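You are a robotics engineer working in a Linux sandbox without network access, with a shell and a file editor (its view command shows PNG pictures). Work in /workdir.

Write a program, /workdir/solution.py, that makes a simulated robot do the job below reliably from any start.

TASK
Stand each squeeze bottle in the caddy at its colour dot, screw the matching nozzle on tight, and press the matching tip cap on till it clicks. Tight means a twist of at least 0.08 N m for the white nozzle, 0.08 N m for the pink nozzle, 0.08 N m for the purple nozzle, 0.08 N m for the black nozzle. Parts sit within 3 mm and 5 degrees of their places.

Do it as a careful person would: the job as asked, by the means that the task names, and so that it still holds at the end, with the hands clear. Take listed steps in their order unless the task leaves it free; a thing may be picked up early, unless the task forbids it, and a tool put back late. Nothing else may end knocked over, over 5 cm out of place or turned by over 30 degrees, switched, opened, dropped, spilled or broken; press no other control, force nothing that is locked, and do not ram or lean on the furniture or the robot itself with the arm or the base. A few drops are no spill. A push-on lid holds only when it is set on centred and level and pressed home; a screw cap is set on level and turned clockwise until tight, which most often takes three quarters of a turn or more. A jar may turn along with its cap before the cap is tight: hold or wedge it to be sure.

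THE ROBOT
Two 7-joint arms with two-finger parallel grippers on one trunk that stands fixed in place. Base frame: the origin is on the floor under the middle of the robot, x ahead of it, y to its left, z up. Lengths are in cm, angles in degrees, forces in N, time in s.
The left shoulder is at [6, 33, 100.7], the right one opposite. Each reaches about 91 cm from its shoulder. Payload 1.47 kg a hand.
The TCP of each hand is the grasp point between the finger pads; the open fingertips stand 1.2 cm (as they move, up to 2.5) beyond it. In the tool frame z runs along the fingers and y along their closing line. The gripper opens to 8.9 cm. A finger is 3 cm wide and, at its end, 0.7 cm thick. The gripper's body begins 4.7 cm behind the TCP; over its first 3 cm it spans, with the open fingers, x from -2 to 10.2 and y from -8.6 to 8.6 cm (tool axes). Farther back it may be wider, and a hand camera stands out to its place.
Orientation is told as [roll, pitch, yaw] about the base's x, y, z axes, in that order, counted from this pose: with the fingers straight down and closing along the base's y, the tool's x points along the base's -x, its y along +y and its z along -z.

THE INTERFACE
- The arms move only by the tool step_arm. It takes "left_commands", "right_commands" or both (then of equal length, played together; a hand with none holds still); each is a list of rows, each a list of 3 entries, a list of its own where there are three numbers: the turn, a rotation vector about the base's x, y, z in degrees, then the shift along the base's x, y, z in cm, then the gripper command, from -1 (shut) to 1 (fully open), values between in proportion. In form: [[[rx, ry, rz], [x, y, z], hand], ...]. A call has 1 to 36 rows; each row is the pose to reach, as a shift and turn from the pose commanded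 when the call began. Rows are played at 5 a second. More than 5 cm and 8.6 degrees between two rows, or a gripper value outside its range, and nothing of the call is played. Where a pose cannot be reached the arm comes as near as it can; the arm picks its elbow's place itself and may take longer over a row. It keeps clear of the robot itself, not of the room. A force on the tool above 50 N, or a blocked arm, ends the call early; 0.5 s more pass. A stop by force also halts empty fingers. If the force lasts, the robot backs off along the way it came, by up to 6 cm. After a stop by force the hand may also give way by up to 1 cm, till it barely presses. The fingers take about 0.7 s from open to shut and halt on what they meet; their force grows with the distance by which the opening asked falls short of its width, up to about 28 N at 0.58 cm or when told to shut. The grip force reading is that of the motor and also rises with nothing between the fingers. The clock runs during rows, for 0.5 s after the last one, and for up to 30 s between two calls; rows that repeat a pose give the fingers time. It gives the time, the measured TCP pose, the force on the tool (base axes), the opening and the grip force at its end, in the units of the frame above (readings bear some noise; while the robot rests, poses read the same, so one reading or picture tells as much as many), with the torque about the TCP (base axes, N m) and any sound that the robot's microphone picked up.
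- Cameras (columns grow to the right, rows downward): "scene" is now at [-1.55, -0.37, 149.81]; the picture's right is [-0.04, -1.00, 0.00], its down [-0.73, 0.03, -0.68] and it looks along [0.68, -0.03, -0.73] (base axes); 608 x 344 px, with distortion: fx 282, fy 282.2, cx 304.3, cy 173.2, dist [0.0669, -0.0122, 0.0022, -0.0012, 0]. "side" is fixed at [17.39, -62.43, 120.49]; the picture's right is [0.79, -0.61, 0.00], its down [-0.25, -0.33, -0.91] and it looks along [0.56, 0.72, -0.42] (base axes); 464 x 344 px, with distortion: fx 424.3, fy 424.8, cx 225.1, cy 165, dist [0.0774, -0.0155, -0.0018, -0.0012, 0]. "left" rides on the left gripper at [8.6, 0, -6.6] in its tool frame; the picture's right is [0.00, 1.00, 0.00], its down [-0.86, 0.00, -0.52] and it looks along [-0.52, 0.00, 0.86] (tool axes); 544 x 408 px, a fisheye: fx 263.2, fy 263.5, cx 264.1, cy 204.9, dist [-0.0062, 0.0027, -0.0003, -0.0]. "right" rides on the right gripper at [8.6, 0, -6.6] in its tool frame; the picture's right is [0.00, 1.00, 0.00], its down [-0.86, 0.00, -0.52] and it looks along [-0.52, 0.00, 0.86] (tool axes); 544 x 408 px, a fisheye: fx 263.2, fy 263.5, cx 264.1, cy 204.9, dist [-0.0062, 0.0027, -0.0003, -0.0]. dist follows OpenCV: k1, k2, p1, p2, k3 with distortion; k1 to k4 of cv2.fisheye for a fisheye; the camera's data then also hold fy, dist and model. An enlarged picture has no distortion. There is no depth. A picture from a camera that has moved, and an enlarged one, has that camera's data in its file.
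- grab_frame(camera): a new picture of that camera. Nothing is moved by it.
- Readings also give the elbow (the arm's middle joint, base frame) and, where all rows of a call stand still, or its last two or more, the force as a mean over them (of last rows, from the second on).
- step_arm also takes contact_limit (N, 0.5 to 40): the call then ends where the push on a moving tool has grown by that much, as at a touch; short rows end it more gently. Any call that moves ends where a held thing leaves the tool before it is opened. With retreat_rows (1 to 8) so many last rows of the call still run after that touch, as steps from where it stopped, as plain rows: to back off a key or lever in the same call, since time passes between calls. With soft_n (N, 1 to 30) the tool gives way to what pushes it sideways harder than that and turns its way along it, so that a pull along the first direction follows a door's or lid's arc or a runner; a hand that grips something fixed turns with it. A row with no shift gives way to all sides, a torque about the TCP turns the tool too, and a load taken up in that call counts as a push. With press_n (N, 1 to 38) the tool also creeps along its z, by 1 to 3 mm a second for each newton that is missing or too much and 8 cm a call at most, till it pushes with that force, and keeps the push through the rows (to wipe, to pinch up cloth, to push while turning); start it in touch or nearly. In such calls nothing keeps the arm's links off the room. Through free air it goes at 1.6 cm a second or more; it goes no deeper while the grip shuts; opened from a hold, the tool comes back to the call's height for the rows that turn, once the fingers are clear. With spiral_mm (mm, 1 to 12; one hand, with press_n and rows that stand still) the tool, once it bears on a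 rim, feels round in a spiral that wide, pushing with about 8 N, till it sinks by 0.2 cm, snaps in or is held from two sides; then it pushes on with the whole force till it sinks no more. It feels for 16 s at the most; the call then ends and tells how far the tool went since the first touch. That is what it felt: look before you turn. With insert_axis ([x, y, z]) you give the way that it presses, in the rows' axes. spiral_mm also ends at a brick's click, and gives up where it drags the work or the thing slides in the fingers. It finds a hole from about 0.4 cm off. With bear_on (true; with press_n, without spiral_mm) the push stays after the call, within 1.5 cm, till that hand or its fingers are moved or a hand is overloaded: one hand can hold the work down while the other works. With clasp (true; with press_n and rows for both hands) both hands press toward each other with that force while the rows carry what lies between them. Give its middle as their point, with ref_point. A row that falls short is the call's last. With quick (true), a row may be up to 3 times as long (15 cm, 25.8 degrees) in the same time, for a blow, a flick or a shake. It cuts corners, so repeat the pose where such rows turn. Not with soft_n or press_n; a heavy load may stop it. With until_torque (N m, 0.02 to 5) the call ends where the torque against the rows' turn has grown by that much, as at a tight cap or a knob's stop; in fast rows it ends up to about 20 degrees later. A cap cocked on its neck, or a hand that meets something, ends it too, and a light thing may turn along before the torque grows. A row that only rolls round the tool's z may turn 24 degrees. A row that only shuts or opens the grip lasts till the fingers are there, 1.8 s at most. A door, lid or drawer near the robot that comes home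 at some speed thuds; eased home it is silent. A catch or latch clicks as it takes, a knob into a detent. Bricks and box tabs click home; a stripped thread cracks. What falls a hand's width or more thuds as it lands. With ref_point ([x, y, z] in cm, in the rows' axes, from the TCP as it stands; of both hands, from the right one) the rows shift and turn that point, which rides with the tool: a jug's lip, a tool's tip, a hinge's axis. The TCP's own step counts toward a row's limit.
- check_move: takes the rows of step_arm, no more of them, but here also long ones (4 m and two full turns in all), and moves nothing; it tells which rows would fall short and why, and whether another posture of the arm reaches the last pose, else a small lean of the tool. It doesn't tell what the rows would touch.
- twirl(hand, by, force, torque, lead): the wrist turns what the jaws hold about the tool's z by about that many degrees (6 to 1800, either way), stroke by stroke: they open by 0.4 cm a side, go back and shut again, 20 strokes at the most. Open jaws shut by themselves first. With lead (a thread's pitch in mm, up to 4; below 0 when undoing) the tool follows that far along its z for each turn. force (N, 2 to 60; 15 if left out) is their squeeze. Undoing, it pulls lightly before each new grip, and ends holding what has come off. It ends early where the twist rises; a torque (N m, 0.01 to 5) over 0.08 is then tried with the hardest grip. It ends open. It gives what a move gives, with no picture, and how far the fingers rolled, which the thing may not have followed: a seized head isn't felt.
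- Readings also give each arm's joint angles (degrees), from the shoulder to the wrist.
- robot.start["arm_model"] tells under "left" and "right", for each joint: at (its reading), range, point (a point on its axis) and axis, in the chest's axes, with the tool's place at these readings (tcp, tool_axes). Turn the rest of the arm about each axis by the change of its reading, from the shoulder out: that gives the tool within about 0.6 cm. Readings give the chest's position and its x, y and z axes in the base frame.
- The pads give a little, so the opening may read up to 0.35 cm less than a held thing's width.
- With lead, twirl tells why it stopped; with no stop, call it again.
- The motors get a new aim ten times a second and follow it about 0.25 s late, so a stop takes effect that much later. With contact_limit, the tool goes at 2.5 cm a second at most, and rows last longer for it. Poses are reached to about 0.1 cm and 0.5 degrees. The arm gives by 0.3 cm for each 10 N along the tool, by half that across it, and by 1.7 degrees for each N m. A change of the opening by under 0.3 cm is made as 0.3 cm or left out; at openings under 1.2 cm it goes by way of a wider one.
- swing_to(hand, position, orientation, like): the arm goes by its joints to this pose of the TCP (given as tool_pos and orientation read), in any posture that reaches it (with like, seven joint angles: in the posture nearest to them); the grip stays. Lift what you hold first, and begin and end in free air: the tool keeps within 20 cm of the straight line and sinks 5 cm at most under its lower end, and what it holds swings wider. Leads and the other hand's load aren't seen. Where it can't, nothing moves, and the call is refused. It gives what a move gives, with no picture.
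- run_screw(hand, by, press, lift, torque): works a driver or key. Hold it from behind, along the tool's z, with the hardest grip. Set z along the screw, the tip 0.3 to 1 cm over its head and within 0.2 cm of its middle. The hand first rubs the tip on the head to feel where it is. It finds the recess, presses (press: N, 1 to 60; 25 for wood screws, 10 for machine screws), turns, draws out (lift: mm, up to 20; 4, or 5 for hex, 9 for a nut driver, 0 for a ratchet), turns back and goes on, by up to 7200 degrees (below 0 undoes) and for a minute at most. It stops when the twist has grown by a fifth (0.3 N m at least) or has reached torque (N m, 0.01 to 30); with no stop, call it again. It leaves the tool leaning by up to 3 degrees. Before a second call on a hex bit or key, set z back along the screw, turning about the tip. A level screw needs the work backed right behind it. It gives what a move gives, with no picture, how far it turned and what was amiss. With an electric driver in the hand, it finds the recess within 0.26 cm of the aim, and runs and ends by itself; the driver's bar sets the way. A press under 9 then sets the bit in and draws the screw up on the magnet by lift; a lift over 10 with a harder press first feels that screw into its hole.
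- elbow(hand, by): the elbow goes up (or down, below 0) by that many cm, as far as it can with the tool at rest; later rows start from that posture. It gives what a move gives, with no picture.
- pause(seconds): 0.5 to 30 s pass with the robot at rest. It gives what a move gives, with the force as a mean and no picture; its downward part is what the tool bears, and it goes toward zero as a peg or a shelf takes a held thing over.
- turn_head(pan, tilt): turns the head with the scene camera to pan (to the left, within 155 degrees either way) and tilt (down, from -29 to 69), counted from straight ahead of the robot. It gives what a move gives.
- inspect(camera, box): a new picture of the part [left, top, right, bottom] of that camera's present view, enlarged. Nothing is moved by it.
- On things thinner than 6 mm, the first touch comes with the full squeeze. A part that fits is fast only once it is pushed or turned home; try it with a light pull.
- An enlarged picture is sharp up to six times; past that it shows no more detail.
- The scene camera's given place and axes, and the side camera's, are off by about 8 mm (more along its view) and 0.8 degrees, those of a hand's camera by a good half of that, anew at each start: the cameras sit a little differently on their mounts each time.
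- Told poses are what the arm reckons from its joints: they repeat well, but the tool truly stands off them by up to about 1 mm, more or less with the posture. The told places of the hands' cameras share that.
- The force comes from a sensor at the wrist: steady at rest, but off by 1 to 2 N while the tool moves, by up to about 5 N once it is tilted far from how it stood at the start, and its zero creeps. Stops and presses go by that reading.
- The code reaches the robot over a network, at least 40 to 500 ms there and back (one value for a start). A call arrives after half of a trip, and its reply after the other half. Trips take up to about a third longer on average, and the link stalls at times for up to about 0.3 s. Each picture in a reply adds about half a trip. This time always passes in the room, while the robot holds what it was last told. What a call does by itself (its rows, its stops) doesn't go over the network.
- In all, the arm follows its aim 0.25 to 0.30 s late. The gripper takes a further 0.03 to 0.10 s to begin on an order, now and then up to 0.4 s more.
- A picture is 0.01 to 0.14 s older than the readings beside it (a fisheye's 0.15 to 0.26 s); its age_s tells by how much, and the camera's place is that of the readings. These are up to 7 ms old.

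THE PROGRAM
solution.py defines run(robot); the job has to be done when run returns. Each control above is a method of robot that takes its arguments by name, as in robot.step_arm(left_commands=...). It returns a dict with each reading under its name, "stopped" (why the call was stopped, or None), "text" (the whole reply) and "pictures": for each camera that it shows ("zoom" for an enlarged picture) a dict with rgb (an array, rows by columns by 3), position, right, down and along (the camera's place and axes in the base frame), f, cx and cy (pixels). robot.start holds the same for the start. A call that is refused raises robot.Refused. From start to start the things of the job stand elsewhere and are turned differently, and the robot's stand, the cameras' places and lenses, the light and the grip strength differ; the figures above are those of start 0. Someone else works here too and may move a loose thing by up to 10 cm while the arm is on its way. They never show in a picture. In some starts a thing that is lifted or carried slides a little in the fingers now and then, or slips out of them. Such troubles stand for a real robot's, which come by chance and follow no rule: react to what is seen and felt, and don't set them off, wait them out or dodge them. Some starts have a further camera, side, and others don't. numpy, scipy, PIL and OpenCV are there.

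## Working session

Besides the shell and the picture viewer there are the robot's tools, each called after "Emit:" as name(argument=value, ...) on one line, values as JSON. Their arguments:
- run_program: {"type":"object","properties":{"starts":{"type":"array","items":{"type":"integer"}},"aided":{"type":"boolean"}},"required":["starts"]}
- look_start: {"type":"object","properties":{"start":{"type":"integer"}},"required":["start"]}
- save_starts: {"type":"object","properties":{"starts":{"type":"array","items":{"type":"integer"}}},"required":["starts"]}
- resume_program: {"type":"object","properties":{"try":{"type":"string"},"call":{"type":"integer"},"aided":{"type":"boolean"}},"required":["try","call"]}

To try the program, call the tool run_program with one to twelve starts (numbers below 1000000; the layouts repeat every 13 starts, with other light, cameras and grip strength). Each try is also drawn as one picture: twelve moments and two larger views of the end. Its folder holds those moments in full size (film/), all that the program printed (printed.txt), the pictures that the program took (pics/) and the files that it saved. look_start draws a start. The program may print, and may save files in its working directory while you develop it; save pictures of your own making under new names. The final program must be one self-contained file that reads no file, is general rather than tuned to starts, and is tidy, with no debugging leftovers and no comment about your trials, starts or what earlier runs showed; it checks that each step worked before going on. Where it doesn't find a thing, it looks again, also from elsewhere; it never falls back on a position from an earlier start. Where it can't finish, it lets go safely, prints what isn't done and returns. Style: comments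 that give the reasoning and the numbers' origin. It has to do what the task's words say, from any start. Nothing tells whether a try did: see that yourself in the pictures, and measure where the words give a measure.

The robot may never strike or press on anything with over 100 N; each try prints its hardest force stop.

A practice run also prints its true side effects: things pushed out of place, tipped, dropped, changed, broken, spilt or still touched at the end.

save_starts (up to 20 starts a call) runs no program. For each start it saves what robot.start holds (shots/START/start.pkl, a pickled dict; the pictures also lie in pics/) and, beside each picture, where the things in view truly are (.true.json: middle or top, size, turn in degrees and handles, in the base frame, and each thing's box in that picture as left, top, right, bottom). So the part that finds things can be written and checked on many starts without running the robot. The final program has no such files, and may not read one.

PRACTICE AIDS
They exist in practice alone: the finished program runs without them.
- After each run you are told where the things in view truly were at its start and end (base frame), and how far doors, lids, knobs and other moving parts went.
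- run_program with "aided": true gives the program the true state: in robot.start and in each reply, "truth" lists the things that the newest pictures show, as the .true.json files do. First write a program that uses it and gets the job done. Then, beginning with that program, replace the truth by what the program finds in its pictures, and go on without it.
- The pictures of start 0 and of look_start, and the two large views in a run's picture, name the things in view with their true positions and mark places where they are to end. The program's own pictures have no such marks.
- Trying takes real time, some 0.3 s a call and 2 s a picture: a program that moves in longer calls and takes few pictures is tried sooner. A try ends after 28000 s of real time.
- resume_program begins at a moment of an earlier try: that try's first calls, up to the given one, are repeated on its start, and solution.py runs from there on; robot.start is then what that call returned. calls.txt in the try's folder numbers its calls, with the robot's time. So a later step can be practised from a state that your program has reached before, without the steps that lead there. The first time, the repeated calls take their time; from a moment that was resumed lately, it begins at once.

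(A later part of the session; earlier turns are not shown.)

```bash
cd /workdir && ls -la . src && wc -l src/*.py
```

```text
.:
total 164
drwxr-xr-x  8 agent agent  4096 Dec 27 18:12 .
drwxr-xr-x 22 root  root   4096 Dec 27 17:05 ..
-rw-r--r--  1 agent agent  1778 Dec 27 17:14 dev.py
-rw-r--r--  1 agent agent   931 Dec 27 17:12 e1.py
-rw-r--r--  1 agent agent  1659 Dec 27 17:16 e2.py
-rw-r--r--  1 agent agent  1046 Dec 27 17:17 e3.py
-rw-r--r--  1 agent agent  1057 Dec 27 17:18 e4.py
-rw-r--r--  1 agent agent   780 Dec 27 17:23 e5.py
-rw-r--r--  1 agent agent  1228 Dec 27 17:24 e6.py
-rw-r--r--  1 agent agent   668 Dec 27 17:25 e7.py
-rw-r--r--  1 agent agent  1276 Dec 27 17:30 e8.py
-rw-r--r--  1 agent agent  4202 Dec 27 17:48 e9.py
-rw-r--r--  1 agent agent  3738 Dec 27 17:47 lib.py
-rw-r--r--  1 agent agent   703 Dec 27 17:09 mont.py
-rw-r--r--  1 agent agent  2722 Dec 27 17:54 mounts.pkl
drwxr-xr-x  2 agent agent  4096 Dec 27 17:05 pics
drwxr-xr-x 22 agent agent  4096 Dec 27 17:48 runs
drwxr-xr-x 15 agent agent  4096 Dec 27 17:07 shots
-rw-r--r--  1 agent agent 19750 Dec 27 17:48 solution.py
drwxr-xr-x  2 agent agent  4096 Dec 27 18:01 src
drwxr-xr-x  3 agent agent  4096 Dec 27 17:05 start0
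-rw-r--r--  1 agent agent   867 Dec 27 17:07 summ.py
-rw-r--r--  1 agent agent   823 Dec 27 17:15 t1.py
-rw-r--r--  1 agent agent   863 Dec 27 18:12 t10.py
-rw-r--r--  1 agent agent   563 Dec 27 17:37 t2.py
-rw-r--r--  1 agent agent   840 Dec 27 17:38 t3.py
-rw-r--r--  1 agent agent  2038 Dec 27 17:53 t4.py
-rw-r--r--  1 agent agent  2032 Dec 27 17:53 t4b.py
-rw-r--r--  1 agent agent  2846 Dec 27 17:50 t5.py
-rw-r--r--  1 agent agent  1057 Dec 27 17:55 t6.py
-rw-r--r--  1 agent agent  1019 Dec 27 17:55 t7.py
-rw-r--r--  1 agent agent  1460 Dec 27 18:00 t8.py
-rw-r--r--  1 agent agent  4615 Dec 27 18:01 t9.py
drwxr-xr-x  2 agent agent  4096 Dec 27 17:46 v

src:
total 84
drwxr-xr-x 2 agent agent  4096 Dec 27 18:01 .
drwxr-xr-x 8 agent agent  4096 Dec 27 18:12 ..
-rw-r--r-- 1 agent agent  2024 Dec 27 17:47 a_geom.py
-rw-r--r-- 1 agent agent  6629 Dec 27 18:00 b_arm.py
-rw-r--r-- 1 agent agent  7607 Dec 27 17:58 c_fit.py
-rw-r--r-- 1 agent agent  7020 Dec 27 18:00 d_things.py
-rw-r--r-- 1 agent agent  9701 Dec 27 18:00 e_scene.py
-rw-r--r-- 1 agent agent 16882 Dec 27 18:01 f_move.py
-rw-r--r-- 1 agent agent  7244 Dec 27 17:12 k0.py
-rw-r--r-- 1 agent agent  7089 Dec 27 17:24 x_dev.py
   83 src/a_geom.py
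  117 src/b_arm.py
  157 src/c_fit.py
  131 src/d_things.py
  164 src/e_scene.py
  301 src/f_move.py
  137 src/k0.py
  119 src/x_dev.py
 1209 total
```

```bash
cd /workdir && cat src/a_geom.py src/b_arm.py src/c_fit.py
```

```text
import itertools
import math
import warnings

import cv2
import numpy as np
from scipy import ndimage, sparse, spatial
from scipy.spatial.transform import Rotation

UP = np.array([0.0, 0.0, 1.0])
DOWN = np.diag([-1.0, 1.0, -1.0])       # the tool's axes at orientation [0, 0, 0]


class Trouble(Exception):
    """A step did not work; the caller looks again and decides what comes next."""


# ---------------------------------------------------------------- poses (cm, degrees)

def unit(v):
    return v / np.linalg.norm(v, axis=-1, keepdims=True)


def rot(v):
    return Rotation.from_rotvec(np.radians(np.asarray(v, float))).as_matrix()


def rotvec(R):
    return np.degrees(Rotation.from_matrix(R).as_rotvec())


def pose(R, p):
    T = np.eye(4)
    T[:3, :3], T[:3, 3] = R, p
    return T


def apply(T, points):
    return np.asarray(points, float) @ T[:3, :3].T + T[:3, 3]


def shifted(T, d):
    return pose(T[:3, :3], T[:3, 3] + d)


def turned(T, v, about):
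    R = rot(v)
    return pose(R @ T[:3, :3], R @ (T[:3, 3] - about) + about)


def between(A, B, s):
    v = rotvec(B[:3, :3] @ A[:3, :3].T)
    return pose(rot(v * s) @ A[:3, :3], A[:3, 3] + (B[:3, 3] - A[:3, 3]) * s)


def heading(az):
    return np.array([math.cos(math.radians(az)), math.sin(math.radians(az)), 0.0])


def azimuth(v):
    return math.degrees(math.atan2(v[1], v[0]))


def wrap(angle, period=360.0):
    return (angle + period / 2) % period - period / 2


def tool_axes(az, lean):
    """Fingers closing level, the camera toward azimuth az, the fingers leaning that way from straight down."""
    return rot([0, 0, az]) @ rot([0, -lean, 0]) @ np.diag([1.0, -1.0, -1.0])


def spin(axis, degrees):
    """Rotation matrices about the y (1) or z (2) axis for an array of angles."""
    a = np.radians(degrees)
    i, j = (2, 0) if axis == 1 else (0, 1)
    R = np.zeros(np.shape(a) + (3, 3))
    R[..., axis, axis] = 1
    R[..., i, i] = R[..., j, j] = np.cos(a)
    R[..., j, i], R[..., i, j] = np.sin(a), -np.sin(a)
    return R


# ---------------------------------------------------------------- the arm's geometry

FULL_OPEN = 8.9


def tip_reach(width):
    """How far the fingertips stand beyond the TCP: they swing on 5.5 cm links, 1.2 cm when open, 2.5 at most."""
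    return math.sqrt(5.5 ** 2 - (width / 2 - 0.87) ** 2) - 2.98


def hand_balls(width):
    """The hand as balls (x, y, z, radius) in the tool frame, measured in pictures of it."""
    tip, half = tip_reach(width), width / 2
    balls = [(9.2, 0, -7.5, 2.5), (6.5, 0, -8.6, 1.0), (4.3, 0, -9.5, 1.0),         # camera on its stalk
             (-4.8, 0, -9.2, 2.1), (-4.8, 0, -11.2, 2.1),                           # box on the other side
             (0, 0, -15, 4.6), (0, 0, -6.5, 2.3)]
    for s in (-1, 1):
        balls += [(x, s * (half + 0.35), tip - z, 0.36) for x in (-1.2, 0, 1.2) for z in (0.36, 1.5, 2.8)]
        balls += [(0, s * (half + 0.7), tip - z, 0.75) for z in (1.7, 3.0)]
        balls += [(0, s * (half + 0.9), tip - 4.3, 1.3), (0, s * (half + 1.8), tip - 5.5, 1.3),
                  (0, s * (half + 3.1), tip - 6.8, 1.4), (0, s * 3, -6.5, 2.3), (0, s * 1.5, -10.5, 3.9),
                  (0, s * 4, -14.5, 1.8), (1.2, s * 4, -5.5, 1.1), (-1.2, s * 4, -5.5, 1.1)]
    return np.array(balls, float)


class Kinematics:
    """A seven-joint arm whose joints turn about z, y, z, y, z, y, z when it stands stretched upward."""

    def __init__(self, start, hand):
        model = start["arm_model"][hand]
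        chest = pose(np.array(start["chest axes"]).T, start["chest position"])
        R, t, points, axes = np.eye(3), np.zeros(3), [], []
        for point, axis, angle in zip(model["point"], model["axis"], model["at"]):      # back to all joints at zero
            points.append(R @ point + t)
            axes.append(R @ unit(np.array(axis)))
            R = rot(-angle * axes[-1]) @ R
            t = points[-1] - R @ point
        self.sign = np.sign(np.sum(axes, axis=1))
        self.shoulder = apply(chest, points[0])
        self.upper = (points[3] - points[0]) * [1, 0, 1]
        self.fore = (points[5] - points[3]) * [1, 0, 1]
        self.wrist = (R @ model["tcp"] + t - points[5]) * [1, 0, 1]
        self.tool = np.round(R @ np.array(model["tool_axes"]).T)
        self.low, self.high = np.array(model["range"]).T
        # Folded further than this, the hand and its camera come near the arm's own links.
        self.high[3], self.low[5], self.high[5] = 150, -55, 135

    def links(self, q):
        """For postures q (n by 7): each link's turn, and the places of the elbow, the wrist and the TCP."""
        q = np.atleast_2d(q) * self.sign
        R = list(itertools.accumulate((spin(2 - i % 2, q[:, i]) for i in range(7)), np.matmul))
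        elbow = self.shoulder + R[2] @ self.upper
        wrist = elbow + R[3] @ self.fore
        return R, elbow, wrist, wrist + R[5] @ self.wrist

    def tool_pose(self, q):
        R, _, _, tcp = self.links(q)
        return pose(R[6][0] @ self.tool, tcp[0])

    def balls(self, q):
        """Centres (n by m by 3) and radii of balls that cover the arm from its elbow to its wrist; and the tool's
        axes and place."""
        R, elbow, wrist, tcp = self.links(q)
        parts = [(R[3], elbow, [(0, 5, 0, 6), (0, -5, 0, 6), (-6, 0, 6, 6.5), (-7.7, 0, 13, 5.5), (-7.7, 0, 20, 5.5)]),
                 (R[4], wrist, [(0, 4, 0, 4.5), (0, -4, 0, 4.5), (0, 2, -7, 5), (0, -2, -7, 5)]),
                 (R[5], wrist, [(-7.6, 0, -0.5, 4.8), (-7.6, 0, 5, 4.4)])]
        centres = [np.einsum("nij,mj->nmi", turn, np.array(b)[:, :3]) + at[:, None] for turn, at, b in parts]
        return np.concatenate(centres, axis=1), np.array([b[3] for part in parts for b in part[2]]), R[6] @ self.tool, tcp

    def slack(self, q):
        """Degrees to the nearest joint limit."""
        return np.minimum(q - self.low, self.high - q).min(axis=-1)

    def postures(self, T):
        """All postures for the tool pose T, sampled over the last joint."""
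        q7 = np.arange(-168.0, 169.0, 3.0)
        R6 = T[:3, :3] @ self.tool.T @ spin(2, -q7)
        w = T[:3, 3] - R6 @ self.wrist - self.shoulder
        a, b = np.linalg.norm(self.upper), np.linalg.norm(self.fore)
        straight = math.atan2(self.upper[0], self.upper[2]) - math.atan2(self.fore[0], self.fore[2])
        with np.errstate(invalid="ignore", divide="ignore"):
            q4 = np.degrees(straight + np.arccos((np.sum(w * w, 1) - a * a - b * b) / (2 * a * b)))
            # The forearm keeps a fixed angle to the shoulder-wrist line, and stands square to joint 6.
            w3, f3 = unit(self.upper + spin(1, q4) @ self.fore), spin(1, q4) @ UP
            cos = np.sum(w3 * f3, 1, keepdims=True)
            n3, w, y6 = unit(f3 - cos * w3), unit(w), R6[:, :, 1]
            along = np.sum(y6 * w, 1, keepdims=True)
            e1 = unit(y6 - along * w)
            c = -cos * along / np.sqrt((1 - cos ** 2) * (1 - along ** 2))
            found = []
            for side in (-1, 1):
                n = c * e1 + side * np.sqrt(1 - c * c) * np.cross(w, e1)
                R3 = np.stack([w, n, np.cross(w, n)], 2) @ np.stack([w3, n3, np.cross(w3, n3)], 1)
                M = np.swapaxes(R3 @ spin(1, q4), 1, 2) @ R6
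                q5, q6 = np.arctan2(-M[:, 0, 1], M[:, 1, 1]), np.arctan2(-M[:, 2, 0], M[:, 2, 2])
                for s in (-1, 1):
                    q123 = [np.arctan2(s * R3[:, 1, 2], s * R3[:, 0, 2]), s * np.arccos(R3[:, 2, 2]),
                            np.arctan2(s * R3[:, 2, 1], -s * R3[:, 2, 0])]
                    found.append(np.column_stack([*np.degrees(q123), q4, *np.degrees([q5, q6]), q7]) * self.sign)
            q = np.vstack(found)
            return q[(self.slack(q) > 6) & (q[:, 3] > math.degrees(straight) + 12)]

    def follow(self, q, T):
        """The posture after a straight move from q to T with the least joint motion, as the arm's own control does."""
        for _ in range(60):
            R, elbow, wrist, tcp = (x if isinstance(x, list) else x[0] for x in self.links(q))
            error = np.r_[T[:3, 3] - tcp, 20 * np.radians(rotvec(T[:3, :3] @ (R[6][0] @ self.tool).T))]
            if np.abs(error).max() < 0.03:
                return q if self.slack(q) > 2 else None
            axes = np.array([R[i][0][:, 2 - i % 2] for i in range(7)]) * self.sign[:, None]
            at = np.array([self.shoulder] * 3 + [elbow, wrist, wrist, tcp])
            J = np.vstack([np.cross(axes, tcp - at).T, 20 * axes.T])
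            dq = np.degrees(J.T @ np.linalg.solve(J @ J.T + 0.5 * np.eye(6), error))
            q = q + dq * min(1.0, 8 / np.abs(dq).max())
        return None


# ---------------------------------------------------------------- fitting shapes to pictures

class View:
    """An enlarged, hence undistorted, picture with its camera's pose (axes: right, down, along)."""

    def __init__(self, picture, camera):
        self.rgb = picture["rgb"].astype(np.float32)
        self.smooth = cv2.GaussianBlur(self.rgb, (0, 0), 0.9)
        self.f, self.centre = picture["f"], np.array([picture["cx"], picture["cy"]])
        self.camera = camera

    @property
    def eye(self):
        return self.camera[:3, 3]

    def project(self, points):
        p = (np.asarray(points) - self.eye) @ self.camera[:3, :3]
        return self.centre + self.f * p[..., :2] / np.maximum(p[..., 2:], 0.5)

    def locate(self, uv, z):
        """The point at height z that is seen at this pixel."""
        ray = self.camera[:3, :3] @ np.r_[(uv - self.centre) / self.f, 1]
        return self.eye + ray * (z - self.eye[2]) / ray[2]

    def shows(self, uv, border=3):
        return np.all((uv > border) & (uv < np.array(self.rgb.shape[1::-1]) - 1 - border), axis=-1)

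    def scale(self, point):
        """Pixels to the centimetre at that point."""
        return self.f / ((point - self.eye) @ self.camera[:3, 2])


def sample(image, uv):
    return cv2.remap(image, uv.astype(np.float32), None, cv2.INTER_LINEAR, borderMode=cv2.BORDER_REPLICATE)


class Piece:
    """A convex piece of a thing. A flat one stands for a rim or a mark, and hides nothing."""

    def __init__(self, points):
        self.points = np.array(points, float)
        flat = np.ptp(self.points, axis=0).min() < 1e-6
        self.planes = None if flat else np.unique(spatial.ConvexHull(self.points).equations.round(4), axis=0)

    def hides(self, eye, points):
        if self.planes is None:
            return np.zeros(len(points), bool)
        normals, offsets = self.planes[:, :3].T, self.planes[:, 3] + 0.012      # shrunk, so as not to hide its own rims
        a, b = eye @ normals + offsets, points @ normals + offsets
        t = a / (a - b + 1e-12)
        return np.where(a > b, t, 0).max(1).clip(0) < np.where(a > b, 1, t).min(1).clip(max=1)


def lathe(*rings, at=(0, 0)):
    """A turned piece from its (radius, height) rings."""
    return Piece([np.r_[at, z] + r * heading(a) for r, z in rings for a in range(0, 360, 10)])


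def cuboid(xs, ys, zs):
    return Piece(list(itertools.product(xs, ys, zs)))


def outline(view, T, shape, screens=()):
    """Points, in the shape's own frame, on the visible outlines of its pieces, and their outward normals in the
    picture. `screens` are (pose, shape) pairs that may stand in the way."""
    points, normals = [], []
    step = np.ptp(view.project(apply(T, np.vstack([p.points for p in shape]))), axis=0).max().clip(70, 500) / 70
    for piece in shape:
        uv = view.project(apply(T, piece.points))
        loop = cv2.convexHull(uv.astype(np.float32), returnPoints=False)[:, 0]
        sides = uv[np.roll(loop, -1)] - uv[loop]
        ends = np.r_[0, np.cumsum(np.linalg.norm(sides, axis=1))]
        s = np.arange(step / 2, ends[-1], step)
        i = np.searchsorted(ends, s) - 1
        share = ((s - ends[i]) / (ends[i + 1] - ends[i]))[:, None]
        points.append((1 - share) * piece.points[loop[i]] + share * piece.points[np.roll(loop, -1)[i]])
        normals.append(unit(sides[i])[:, ::-1] * [1, -1])
    points, normals = np.vstack(points), np.vstack(normals)
    world = apply(T, points)
    seen = view.shows(view.project(world))
    for at, pieces in [(T, shape), *screens]:
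        back = np.linalg.inv(at)
        eye, there = apply(back, view.eye), apply(back, world)
        for piece in pieces:
            seen[seen] = ~piece.hides(eye, there[seen])
    return points[seen], normals[seen]


def edges_across(view, uv, normals, reach):
    """Along each normal, at whole pixels from -reach to reach: how clear an edge lies there (0 to 1), and exactly where."""
    t = np.arange(-reach - 2, reach + 3)
    line = uv[:, None] + t[:, None] * normals[:, None]
    beside = normals[:, None, ::-1] * [1.5, -1.5]
    left, middle, right = (sample(view.smooth, line + k * beside) for k in (-1, 0, 1))
    mean = (left + middle + right) / 3
    across = np.linalg.norm(mean[:, 2:] - mean[:, :-2], axis=-1) / 2
    slant = np.linalg.norm(right - left, axis=-1)[:, 2:-2] / 3
    a, b, c = across[:, :-2], across[:, 1:-1], across[:, 2:]
    # Contrast counts against the brightness there, since edges on dark things are fainter.
    strength = (b - slant).clip(0) / (1.2 + mean[:, 2:-2].mean(-1) / 50)
    clear = np.where((b > a) & (b >= c), strength ** 2 / (1 + strength ** 2), 0)
    return clear, t[2:-2] + (0.5 * (c - a) / (2 * b - a - c + 1e-6)).clip(-0.5, 0.5)


def fit(T, sights, shifts, turns=(), pivot=(0, 0, 0)):
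    """Move a shape from pose T till its outline lies on edges. `sights` are (view, shape, screens). It may move by
    about each of the `shifts` (vectors, cm) and `turns` (rotation vectors, degrees, about the shape's point `pivot`)
    either way. Returns the pose, and how much of the outline lies on an edge (0 to 1)."""
    ways = np.array([np.r_[s, 0, 0, 0] for s in shifts] + [np.r_[0, 0, 0, r] for r in turns], float)
    n, pivot = len(ways), apply(T, pivot)
    trials = np.random.default_rng(0).uniform(-1, 1, (min(4000, 14 ** n), n))

    def moved(x):
        return shifted(turned(T, x @ ways[:, 3:], pivot), x @ ways[:, :3])

    def measure(x, spread):
        """How far each outline point moves along its normal with each freedom (pixels), and the edges near it."""
        now, parts = moved(x), []
        for view, shape, screens in sights:
            points, normals = outline(view, now, shape, screens)
            if len(points):
                uv = view.project(apply(now, points))
                J = [np.sum((view.project(apply(moved(x + d), points)) - uv) * normals, 1) * 100 for d in np.eye(n) / 100]
                parts.append((view, uv, normals, np.array(J).T))
        if sum(len(p[1]) for p in parts) < 20:
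            return None
        J = np.vstack([p[3] for p in parts])
        reach = int(min(150, spread * np.abs(J).sum(1).max())) + 5
        clear, where = zip(*(edges_across(*p[:3], reach) for p in parts))
        return J, reach, np.vstack(clear), np.vstack(where)

    x = np.zeros(n)
    # First a vote among many poses in a shrinking range, which stray edges cannot lead off ...
    for spread in (1.0, 0.5, 0.25, 0.1):
        found = measure(x, spread)
        if found is None:
            return T, 0.0
        J, reach, clear, _ = found
        slack = max(1.2, spread * np.linalg.norm(J, axis=1).mean() * len(trials) ** (-1 / n))
        t = np.arange(-int(2 * slack) - 1, int(2 * slack) + 2)
        near = np.max([np.roll(clear, k, 1) * math.exp(-0.5 * (k / slack) ** 2) for k in t], axis=0)
        steps = np.vstack([np.zeros(n), trials * spread])
        cells = np.rint(steps @ J.T + reach).astype(int).clip(0, 2 * reach)
        votes = near[np.arange(len(J)), cells].mean(1) - 0.03 * np.sum((x + steps) ** 2, 1)
        x = x + steps[votes.argmax()]
    # ... then least squares on the nearest edges.
    for slack in (2.5, 1.8, 1.3, 1.3):
        found = measure(x, 0)
        if found is None:
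            return T, 0.0
        J, _, clear, where = found
        weights = clear * np.exp(-0.5 * (where / slack) ** 2)
        weight, miss = weights.max(1), where[np.arange(len(J)), weights.argmax(1)]
        x = x + np.linalg.solve((J.T * weight) @ J + 20 * np.eye(n), J.T @ (weight * miss) - 20 * x)
    return moved(x), weight.mean()
```

```bash
cd /workdir && cat src/d_things.py src/e_scene.py
```

```text
# ---------------------------------------------------------------- the things (sizes measured in close-ups)

TABLE = 74.0            # height of the table top, found by touch
COLOURS = ("white", "pink", "purple", "black")
FLAT = np.eye(3)[:2]


def rounded(half, height, r):
    corner = r * np.array([heading(a) * math.cos(e) + UP * math.sin(e) for a in (0, 30, 60, 90) for e in (0, .5, 1, 1.57)])
    corner += [half - r, half - r, height / 2 - r]
    return Piece(np.vstack([corner * s for s in itertools.product((-1, 1), repeat=3)]) + UP * height / 2)


class Kind:
    """A kind of part. Its frame has the origin in the middle of its base and z along its axis."""

    def __init__(self, name, level, radius, length, shape):
        self.name, self.level, self.radius, self.length, self.shape = name, level, radius, length, shape
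        self.middle = UP * length / 2

    def resting(self, xy, az, upright):
        """Its pose on the table with its middle over xy."""
        R = rot(UP * az) if upright else rot(UP * az) @ rot([0, 90, 0])
        return pose(R, np.r_[xy[:2], TABLE + (self.length / 2 if upright else self.radius)] - R @ self.middle)


BOTTLE = Kind("bottle", 0, 1.85, 7.6, [rounded(1.85, 6.0, 0.39), lathe((1.25, 5.5), (1.25, 6.1)),
                                       lathe((0.81, 5.5), (0.81, 7.6)), lathe((0.69, 7.6))])
NOZZLE = Kind("nozzle", 1, 1.28, 3.5, [lathe((1.29, 0), (1.29, 1.43), (1.19, 1.61)), lathe((0.56, 1), (0.56, 2.4)),
                                       lathe((0.3, 2), (0.3, 3.1), (0.18, 3.5))])
CAP = Kind("tip cap", 2, 0.65, 1.65, [lathe((0.625, 0.05), (0.625, 1.47), (0.5, 1.65)), lathe((0.69, 0), (0.57, 0.6))])

# The caddy's frame lies on the table under its middle, with y across it, from the dots toward the pockets.
CADDY_TOP = 3.08
POCKETS = [np.array([x, 0.755, 0.8]) for x in (-9, -3, 3, 9)]         # middles of the pockets' floors
DOTS = [np.array([x, -2.5, CADDY_TOP]) for x in (-9, -3, 3, 9)]
CADDY_MARKS = [cuboid(p[0] + np.array([-1.95, 1.95]), p[1] + np.array([-1.95, 1.95]), [CADDY_TOP]) for p in POCKETS]
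CADDY_MARKS += [lathe((0.845, CADDY_TOP), at=d[:2]) for d in DOTS]
CADDY_BODY = [cuboid((-12.5, 12.5), (-3.75, 3.75), (0, CADDY_TOP))]


def finger_shape(width):
    """Both fingers in the tool frame: each a blade with a pad inside and a rib outside."""
    def plate(half, ys, end, r):
        rim = [(half - r + r * math.cos(a), end - r + r * math.sin(a)) for a in np.linspace(0, 1.57, 5)] + [(half, tip - 4.5)]
        return Piece([(side * x, y, z) for x, z in rim for y in ys for side in (-1, 1)])

    tip, shape = tip_reach(width), []
    for s in (-1, 1):
        y = s * (width / 2 + np.array([0, 0.21, 0.3, 0.71, 1.41]))
        shape += [plate(1.465, y[[0, 2]], tip - 0.137, 0.28), plate(1.57, y[[1, 3]], tip, 0.36),
                  cuboid((-0.75, 0.75), y[[2, 4]], (tip - 4.5, tip - 1.12))]
    return shape


def knuckles(width):
    """What hides the view behind the fingers: their links and the palm."""
    tip, half = tip_reach(width), width / 2
    return [cuboid((-2, 2), (s * (half - 0.05), s * 9), (-9, tip - 3.05)) for s in (-1, 1)] + [cuboid((-2.2, 2.2), (-6, 6), (-12, -4.4))]


def is_upright(T):
    return T[2, 2] > 0.7


# ---------------------------------------------------------------- telling things by colour and outline

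def tints(rgb, wood):
    """Masks of the colours, judged against the table's wood so that the light's cast and strength drop out.
    In log ratios to green, wood stays within 0.04 of zero; white reads (red -0.11, blue 0.18), black the same but
    three times darker, pink (0.85, 0.7), purple (0.2, 0.8) and the caddy (0.15, -0.17)."""
    r, light, b = np.moveaxis(np.log((rgb + 8) / (wood + 8)), -1, 0)
    red, blue = r - light, b - light
    grey = (blue - red > 0.16) & (blue < 0.42) & (np.abs(red + 0.09) < 0.16) & (blue > 0.06)
    return {"white": grey & (light > -0.6),
            "black": (grey & (light < -0.6)) | ((light < -1.15) & (np.hypot(red, blue) < 0.4)),
            "pink": (red > 0.36) & (blue > 0.33) & (red > 0.62 * blue),
            "purple": (blue > 0.44) & (red > -0.1) & (red < 0.62 * blue),
            "caddy": (red - blue > 0.17) & (blue < -0.05) & (red > 0.04) & (red < 0.4),
            "wood": (np.hypot(red, blue) < 0.11) & (light > -0.9)}


def silhouette(view, T, shape):
    mask = np.zeros(view.rgb.shape[:2], np.uint8)
    for piece in shape:
        uv = view.project(apply(T, piece.points))
        cv2.fillConvexPoly(mask, cv2.convexHull(np.rint(uv * 8).astype(np.int32)), 1, shift=3)
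    return mask


def grown(mask, pixels):
    return cv2.dilate(mask, np.ones((2 * int(pixels) + 1,) * 2, np.uint8)) > 0


def match(view, mask, T, kind):
    """How well a part at T explains a colour's mask: the share of it that is covered, less what spills round it."""
    inside = silhouette(view, T, kind.shape)
    around = grown(inside, max(2, 0.3 * kind.radius * view.scale(T[:3, 3])))
    covered = np.count_nonzero(mask & (inside > 0))
    in_picture = view.shows(view.project(apply(T, np.vstack([piece.points for piece in kind.shape])))).mean()
    return in_picture * (2 * covered - np.count_nonzero(mask & around)) / max(1, np.count_nonzero(inside))


def recognise(view, mask, kind, spot, screens=()):
    """The resting pose near `spot` in which a part of this kind best explains the picture, and a score up to 1."""
    def blurred(image):
        return cv2.GaussianBlur(image.astype(np.float32), (0, 0), max(1.0, 0.12 * view.scale(spot)))

    seen, guesses = blurred(mask) - 0.4, []
    step = 30 if kind is BOTTLE else 20
    for az, upright in [(a, True) for a in range(0, 90, 22 if kind is BOTTLE else 90)] + [(a, False) for a in range(0, 360, step)]:
        # Slide this guess's silhouette over the mask to where it covers it best.
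        T = kind.resting(spot, az, upright)
        middle, inside = apply(T, kind.middle), silhouette(view, T, kind.shape)
        x, y, w, h = cv2.boundingRect(inside)
        if w * h:
            reach = int(0.45 * kind.length * view.scale(spot)) + 2
            window = np.pad(seen, reach)[y:y + h + 2 * reach, x:x + w + 2 * reach]
            _, cover, _, at = cv2.minMaxLoc(cv2.matchTemplate(window, inside[y:y + h, x:x + w].astype(np.float32), cv2.TM_CCORR))
            guesses.append((cover, az, upright, view.locate(view.project(middle) + at - reach, middle[2])))
    guesses.sort(key=lambda g: -g[0])
    chosen = [g for g in guesses if g[2]][:2] + [g for g in guesses if not g[2]][:2]
    chosen += [(0, az + 180, False, xy) for _, az, upright, xy in chosen if not upright and kind is CAP]
    results = [(0.0, None)]
    for _, az, upright, xy in chosen:
        turns = [UP * 22] if kind is BOTTLE or not upright else []
        T, edges = fit(kind.resting(xy, az, upright), [(view, kind.shape, screens)], FLAT * 0.3 * kind.radius ** 0.5, turns, kind.middle)
        results.append((0.6 * edges + 0.4 * match(view, mask, T, kind), T))
    return max(results, key=lambda r: r[0])


# ---------------------------------------------------------------- the table as last seen

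CELL = 0.125            # cm to a cell of the maps seen from above
MAP = np.array([40.0, -50.0])
MAP_CELLS = (440, 840)


def block(T, half_x, half_y, top, rounding=0.0):
    """An upright obstacle: x, y, turn, half sizes, the radius of its corners, and the height of its top."""
    return [T[0, 3], T[1, 3], azimuth(T[:3, 0] + T[:3, 2]), half_x, half_y, rounding, top]


def region(x0, x1, y0, y1, top):
    return [(x0 + x1) / 2, (y0 + y1) / 2, 0, (x1 - x0) / 2, (y1 - y0) / 2, 0, top]


def part_blocks(kind, T):
    base = T[2, 3]
    if not is_upright(T):
        return [block(shifted(T, T[:3, :3] @ kind.middle), kind.length / 2, kind.radius, base + kind.radius)]
    if kind is BOTTLE:
        return [block(T, 1.85, 1.85, base + 6.1, 0.39), block(T, 0.9, 0.9, base + 7.6, 0.9)]
    if kind is NOZZLE:
        return [block(T, 1.3, 1.3, base + 1.6, 1.3), block(T, 0.56, 0.56, base + 3.5, 0.56)]
    return [block(T, 0.69, 0.69, base + 1.65, 0.69)]


def clearance(centres, radii, blocks):
    """The smallest gap between each set of balls (the last but one axis of `centres`) and the blocks."""
    x, y, turn, half_x, half_y, rounding, top = np.asarray(blocks, np.float32).T
    centres = np.asarray(centres, np.float32)[..., None, :]
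    dx, dy, dz = centres[..., 0] - x, centres[..., 1] - y, centres[..., 2] - top
    cos, sin = np.cos(np.radians(turn)), np.sin(np.radians(turn))
    a, b = np.abs(dx * cos + dy * sin) - half_x + rounding, np.abs(dy * cos - dx * sin) - half_y + rounding
    flat = np.hypot(a.clip(0), b.clip(0)) + np.maximum(a, b).clip(max=0) - rounding
    gap = np.hypot(flat.clip(0), dz.clip(0)) + np.maximum(flat, dz).clip(max=0)
    return (gap.min(-1) - radii).min(-1)


def from_above(view, image, z):
    """The image as a map of the plane at height z: rows go along x, columns along y."""
    cells = np.moveaxis(np.indices(MAP_CELLS), 0, -1) * CELL + MAP
    uv = view.project(np.dstack([cells, np.full(MAP_CELLS, z)]))
    return sample(image.astype(np.float32), uv) * view.shows(uv, 0)


def blobs(mask):
    """Each patch of a map as a rectangle: its pose on the table, half sizes and area."""
    for contour in cv2.findContours(mask.astype(np.uint8), cv2.RETR_EXTERNAL, cv2.CHAIN_APPROX_SIMPLE)[0]:
        xy, size, turn = cv2.minAreaRect((contour[:, 0, ::-1] * CELL + MAP).astype(np.float32))
        yield pose(rot(UP * turn), [*xy, TABLE]), np.array(size) / 2 + CELL / 2, cv2.contourArea(contour) * CELL ** 2


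class Scene:
    def __init__(self):
        self.front = self.left = self.caddy = None      # the table's edges (x, y) and the caddy's pose
        self.pocket = {}                                # colour: the number of the pocket behind its dot
        self.built = {colour: [] for colour in COLOURS}     # colour: the (kind, pose) of what is in place
        self.bottles = {}                               # colour: the pose of a bottle that is still loose
        self.litter = []                                # blocks for all else that is on the table
        self.view = self.masks = None

    def blocks(self, without=None, near=None):
        """All obstacles but the parts of colour `without` that stand in the caddy, or the loose thing at `near`."""
        robot = [region(-25, 22, -45, 45, 75), region(-10, 8, -9, 9, 165)]          # its trunk and its head's post
        if self.caddy is None:
            return robot + [region(44, 130, -150, 150, TABLE + 9), region(44, 130, 24, 150, 91.5),
                            region(60, 130, 30, 150, 106), region(80, 130, -150, 150, 125)]
        # The counter stands 2 cm from the table, 17 cm higher, with handles in front and taller things further back.
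        # The leaflet leans away from just behind the caddy.
        front, left = self.front, self.left
        fixed = [region(front, 130, -150, left, TABLE), region(front - 2, 130, left + 1.8, 150, 91.5),
                 region(front - 5, 130, left + 7, 150, 88), region(front + 14, 130, left + 9, 150, 106),
                 block(self.caddy, 12.5, 3.75, TABLE + 3.2)]
        fixed += [block(shifted(self.caddy, self.caddy[:3, 1] * (20 + back)), 28, 20, top) for back, top in ((4.5, 84), (6, 125))]
        loose = self.litter + [b for T in self.bottles.values() for b in part_blocks(BOTTLE, T)]
        if near is not None:
            loose = [b for b in loose if b[6] > TABLE + 4.5 and b[3] * b[4] > 8 or math.dist(b[:2], near[:2]) > 1.5]
        built = [b for colour, parts in self.built.items() if colour != without for part in parts for b in part_blocks(*part)]
        return robot + fixed + loose + built

    def standing(self):
        """What is in the caddy, as things that may hide others."""
        return [(T, kind.shape) for parts in self.built.values() for kind, T in parts]

    def seat(self, colour):
        return self.caddy @ pose(np.eye(3), POCKETS[self.pocket[colour]])

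    def find_caddy(self, view, masks):
        patch = cv2.morphologyEx(from_above(view, masks["caddy"], TABLE + CADDY_TOP), cv2.MORPH_CLOSE, np.ones((9, 9)))
        starts = [] if self.caddy is None else [self.caddy]
        for T, half, _ in blobs(patch > 0.5):
            if 10.5 < half.max() < 15 and 2.8 < half.min() < 6:
                T = T if half[0] > half[1] else T @ pose(rot(UP * 90), np.zeros(3))
                starts.append(T if T[0, 1] > 0 else T @ pose(rot(UP * 180), np.zeros(3)))
        for T in starts:
            T, score = fit(T, [(view, CADDY_MARKS, self.standing())], FLAT * 1.3, [UP * 4])
            if score > 0.5:
                break
        else:
            raise Trouble("the caddy is not in sight")
        if not self.pocket:
            discs = [silhouette(view, T, [lathe((0.6, d[2]), at=d[:2])]) > 0 for d in DOTS]
            share = np.array([[masks[colour][disc].mean() for disc in discs] for colour in COLOURS])
            order = max(itertools.permutations(range(4)), key=lambda o: share[range(4), o].sum())
            if np.sort(share[range(4), order])[1] < 0.4:
                raise Trouble("the caddy's dots cannot be told apart")
            self.pocket = dict(zip(COLOURS, order))
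        if self.caddy is not None and np.abs(T - self.caddy).max() > 0.5:           # moved, with all that is in it
            carry = T @ np.linalg.inv(self.caddy)
            self.built = {colour: [(kind, carry @ at) for kind, at in parts] for colour, parts in self.built.items()}
        return T

    def update(self, view, wood, blind):
        """Read a picture of the whole table; `blind` marks where the hand is in the way."""
        masks = {name: mask & ~blind for name, mask in tints(view.smooth, wood).items()}
        top = from_above(view, masks["wood"], TABLE) > 0.5
        if self.caddy is None:
            top = cv2.morphologyEx(top.astype(np.uint8), cv2.MORPH_OPEN, np.ones((9, 9)))
            rows, columns = np.flatnonzero(top.sum(1) * CELL > 15), np.flatnonzero(top.sum(0) * CELL > 10)
            if not len(rows) or not len(columns):
                raise Trouble("the table is not in sight")
            self.front, self.left = MAP + CELL * np.array([rows[0], columns[-1]])
        self.caddy = self.find_caddy(view, masks)
        taken = sum(silhouette(view, T, shape) for T, shape in [(self.caddy, CADDY_BODY), *self.standing()])
        taken = grown(taken, 2) | blind
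        self.view, self.masks = view, {colour: masks[colour] & ~taken for colour in COLOURS}
        self.bottles = {}
        for colour in COLOURS:
            if not self.built[colour]:
                T = self.best(BOTTLE, colour, lambda spot: recognise(view, self.masks[colour], BOTTLE, spot), 0.5)
                if T is not None:
                    self.bottles[colour] = T
        for T in self.bottles.values():
            taken |= grown(silhouette(view, T, BOTTLE.shape), 2)
        self.masks = {colour: mask & ~taken for colour, mask in self.masks.items()}
        other = (from_above(view, ~masks["wood"] & ~taken, TABLE) > 0.5) & self.table_map(0.5)
        other = cv2.morphologyEx(other.astype(np.uint8), cv2.MORPH_OPEN, np.ones((5, 5)))
        # Heights go by size: tip caps, nozzles, and the cups, rack and tray. Stains are too small, or pass for caps.
        self.litter = [block(T, *(half + 0.25), TABLE + (1.7 if area < 3.2 else 3.6 if area < 11 else 4.7), min(half.min() * 0.6, 1))
                       for T, half, area in blobs(other) if area > 0.7]

    def table_map(self, border):
        """Where the table is, in front of the leaflet."""
        x, y = np.indices(MAP_CELLS) * CELL + MAP[:, None, None]
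        behind = (x - self.caddy[0, 3]) * self.caddy[0, 1] + (y - self.caddy[1, 3]) * self.caddy[1, 1]
        return (x > self.front + border) & (y < self.left - border) & (behind < 3.75)

    def best(self, kind, colour, examine, enough):
        """Examine the patches of this colour that stand out most at the part's size; the best pose, if good enough."""
        z = TABLE + kind.length * (0.6 if kind is BOTTLE else 0.4)
        patch = from_above(self.view, self.masks[colour], z) * self.table_map(0)
        size = kind.radius * 0.8 / CELL
        peaks = cv2.GaussianBlur(patch, (0, 0), size) - cv2.GaussianBlur(patch, (0, 0), 2 * size)
        found = (enough, None)
        for _ in range(6):
            _, height, _, at = cv2.minMaxLoc(peaks)
            if height < 0.08 or found[0] > enough + 0.15:
                break
            found = max(found, examine(np.r_[MAP + CELL * np.array(at[::-1]), z]), key=lambda result: result[0])
            cv2.circle(peaks, at, int(2.2 * kind.radius / CELL), 0, -1)
        return found[1]
```

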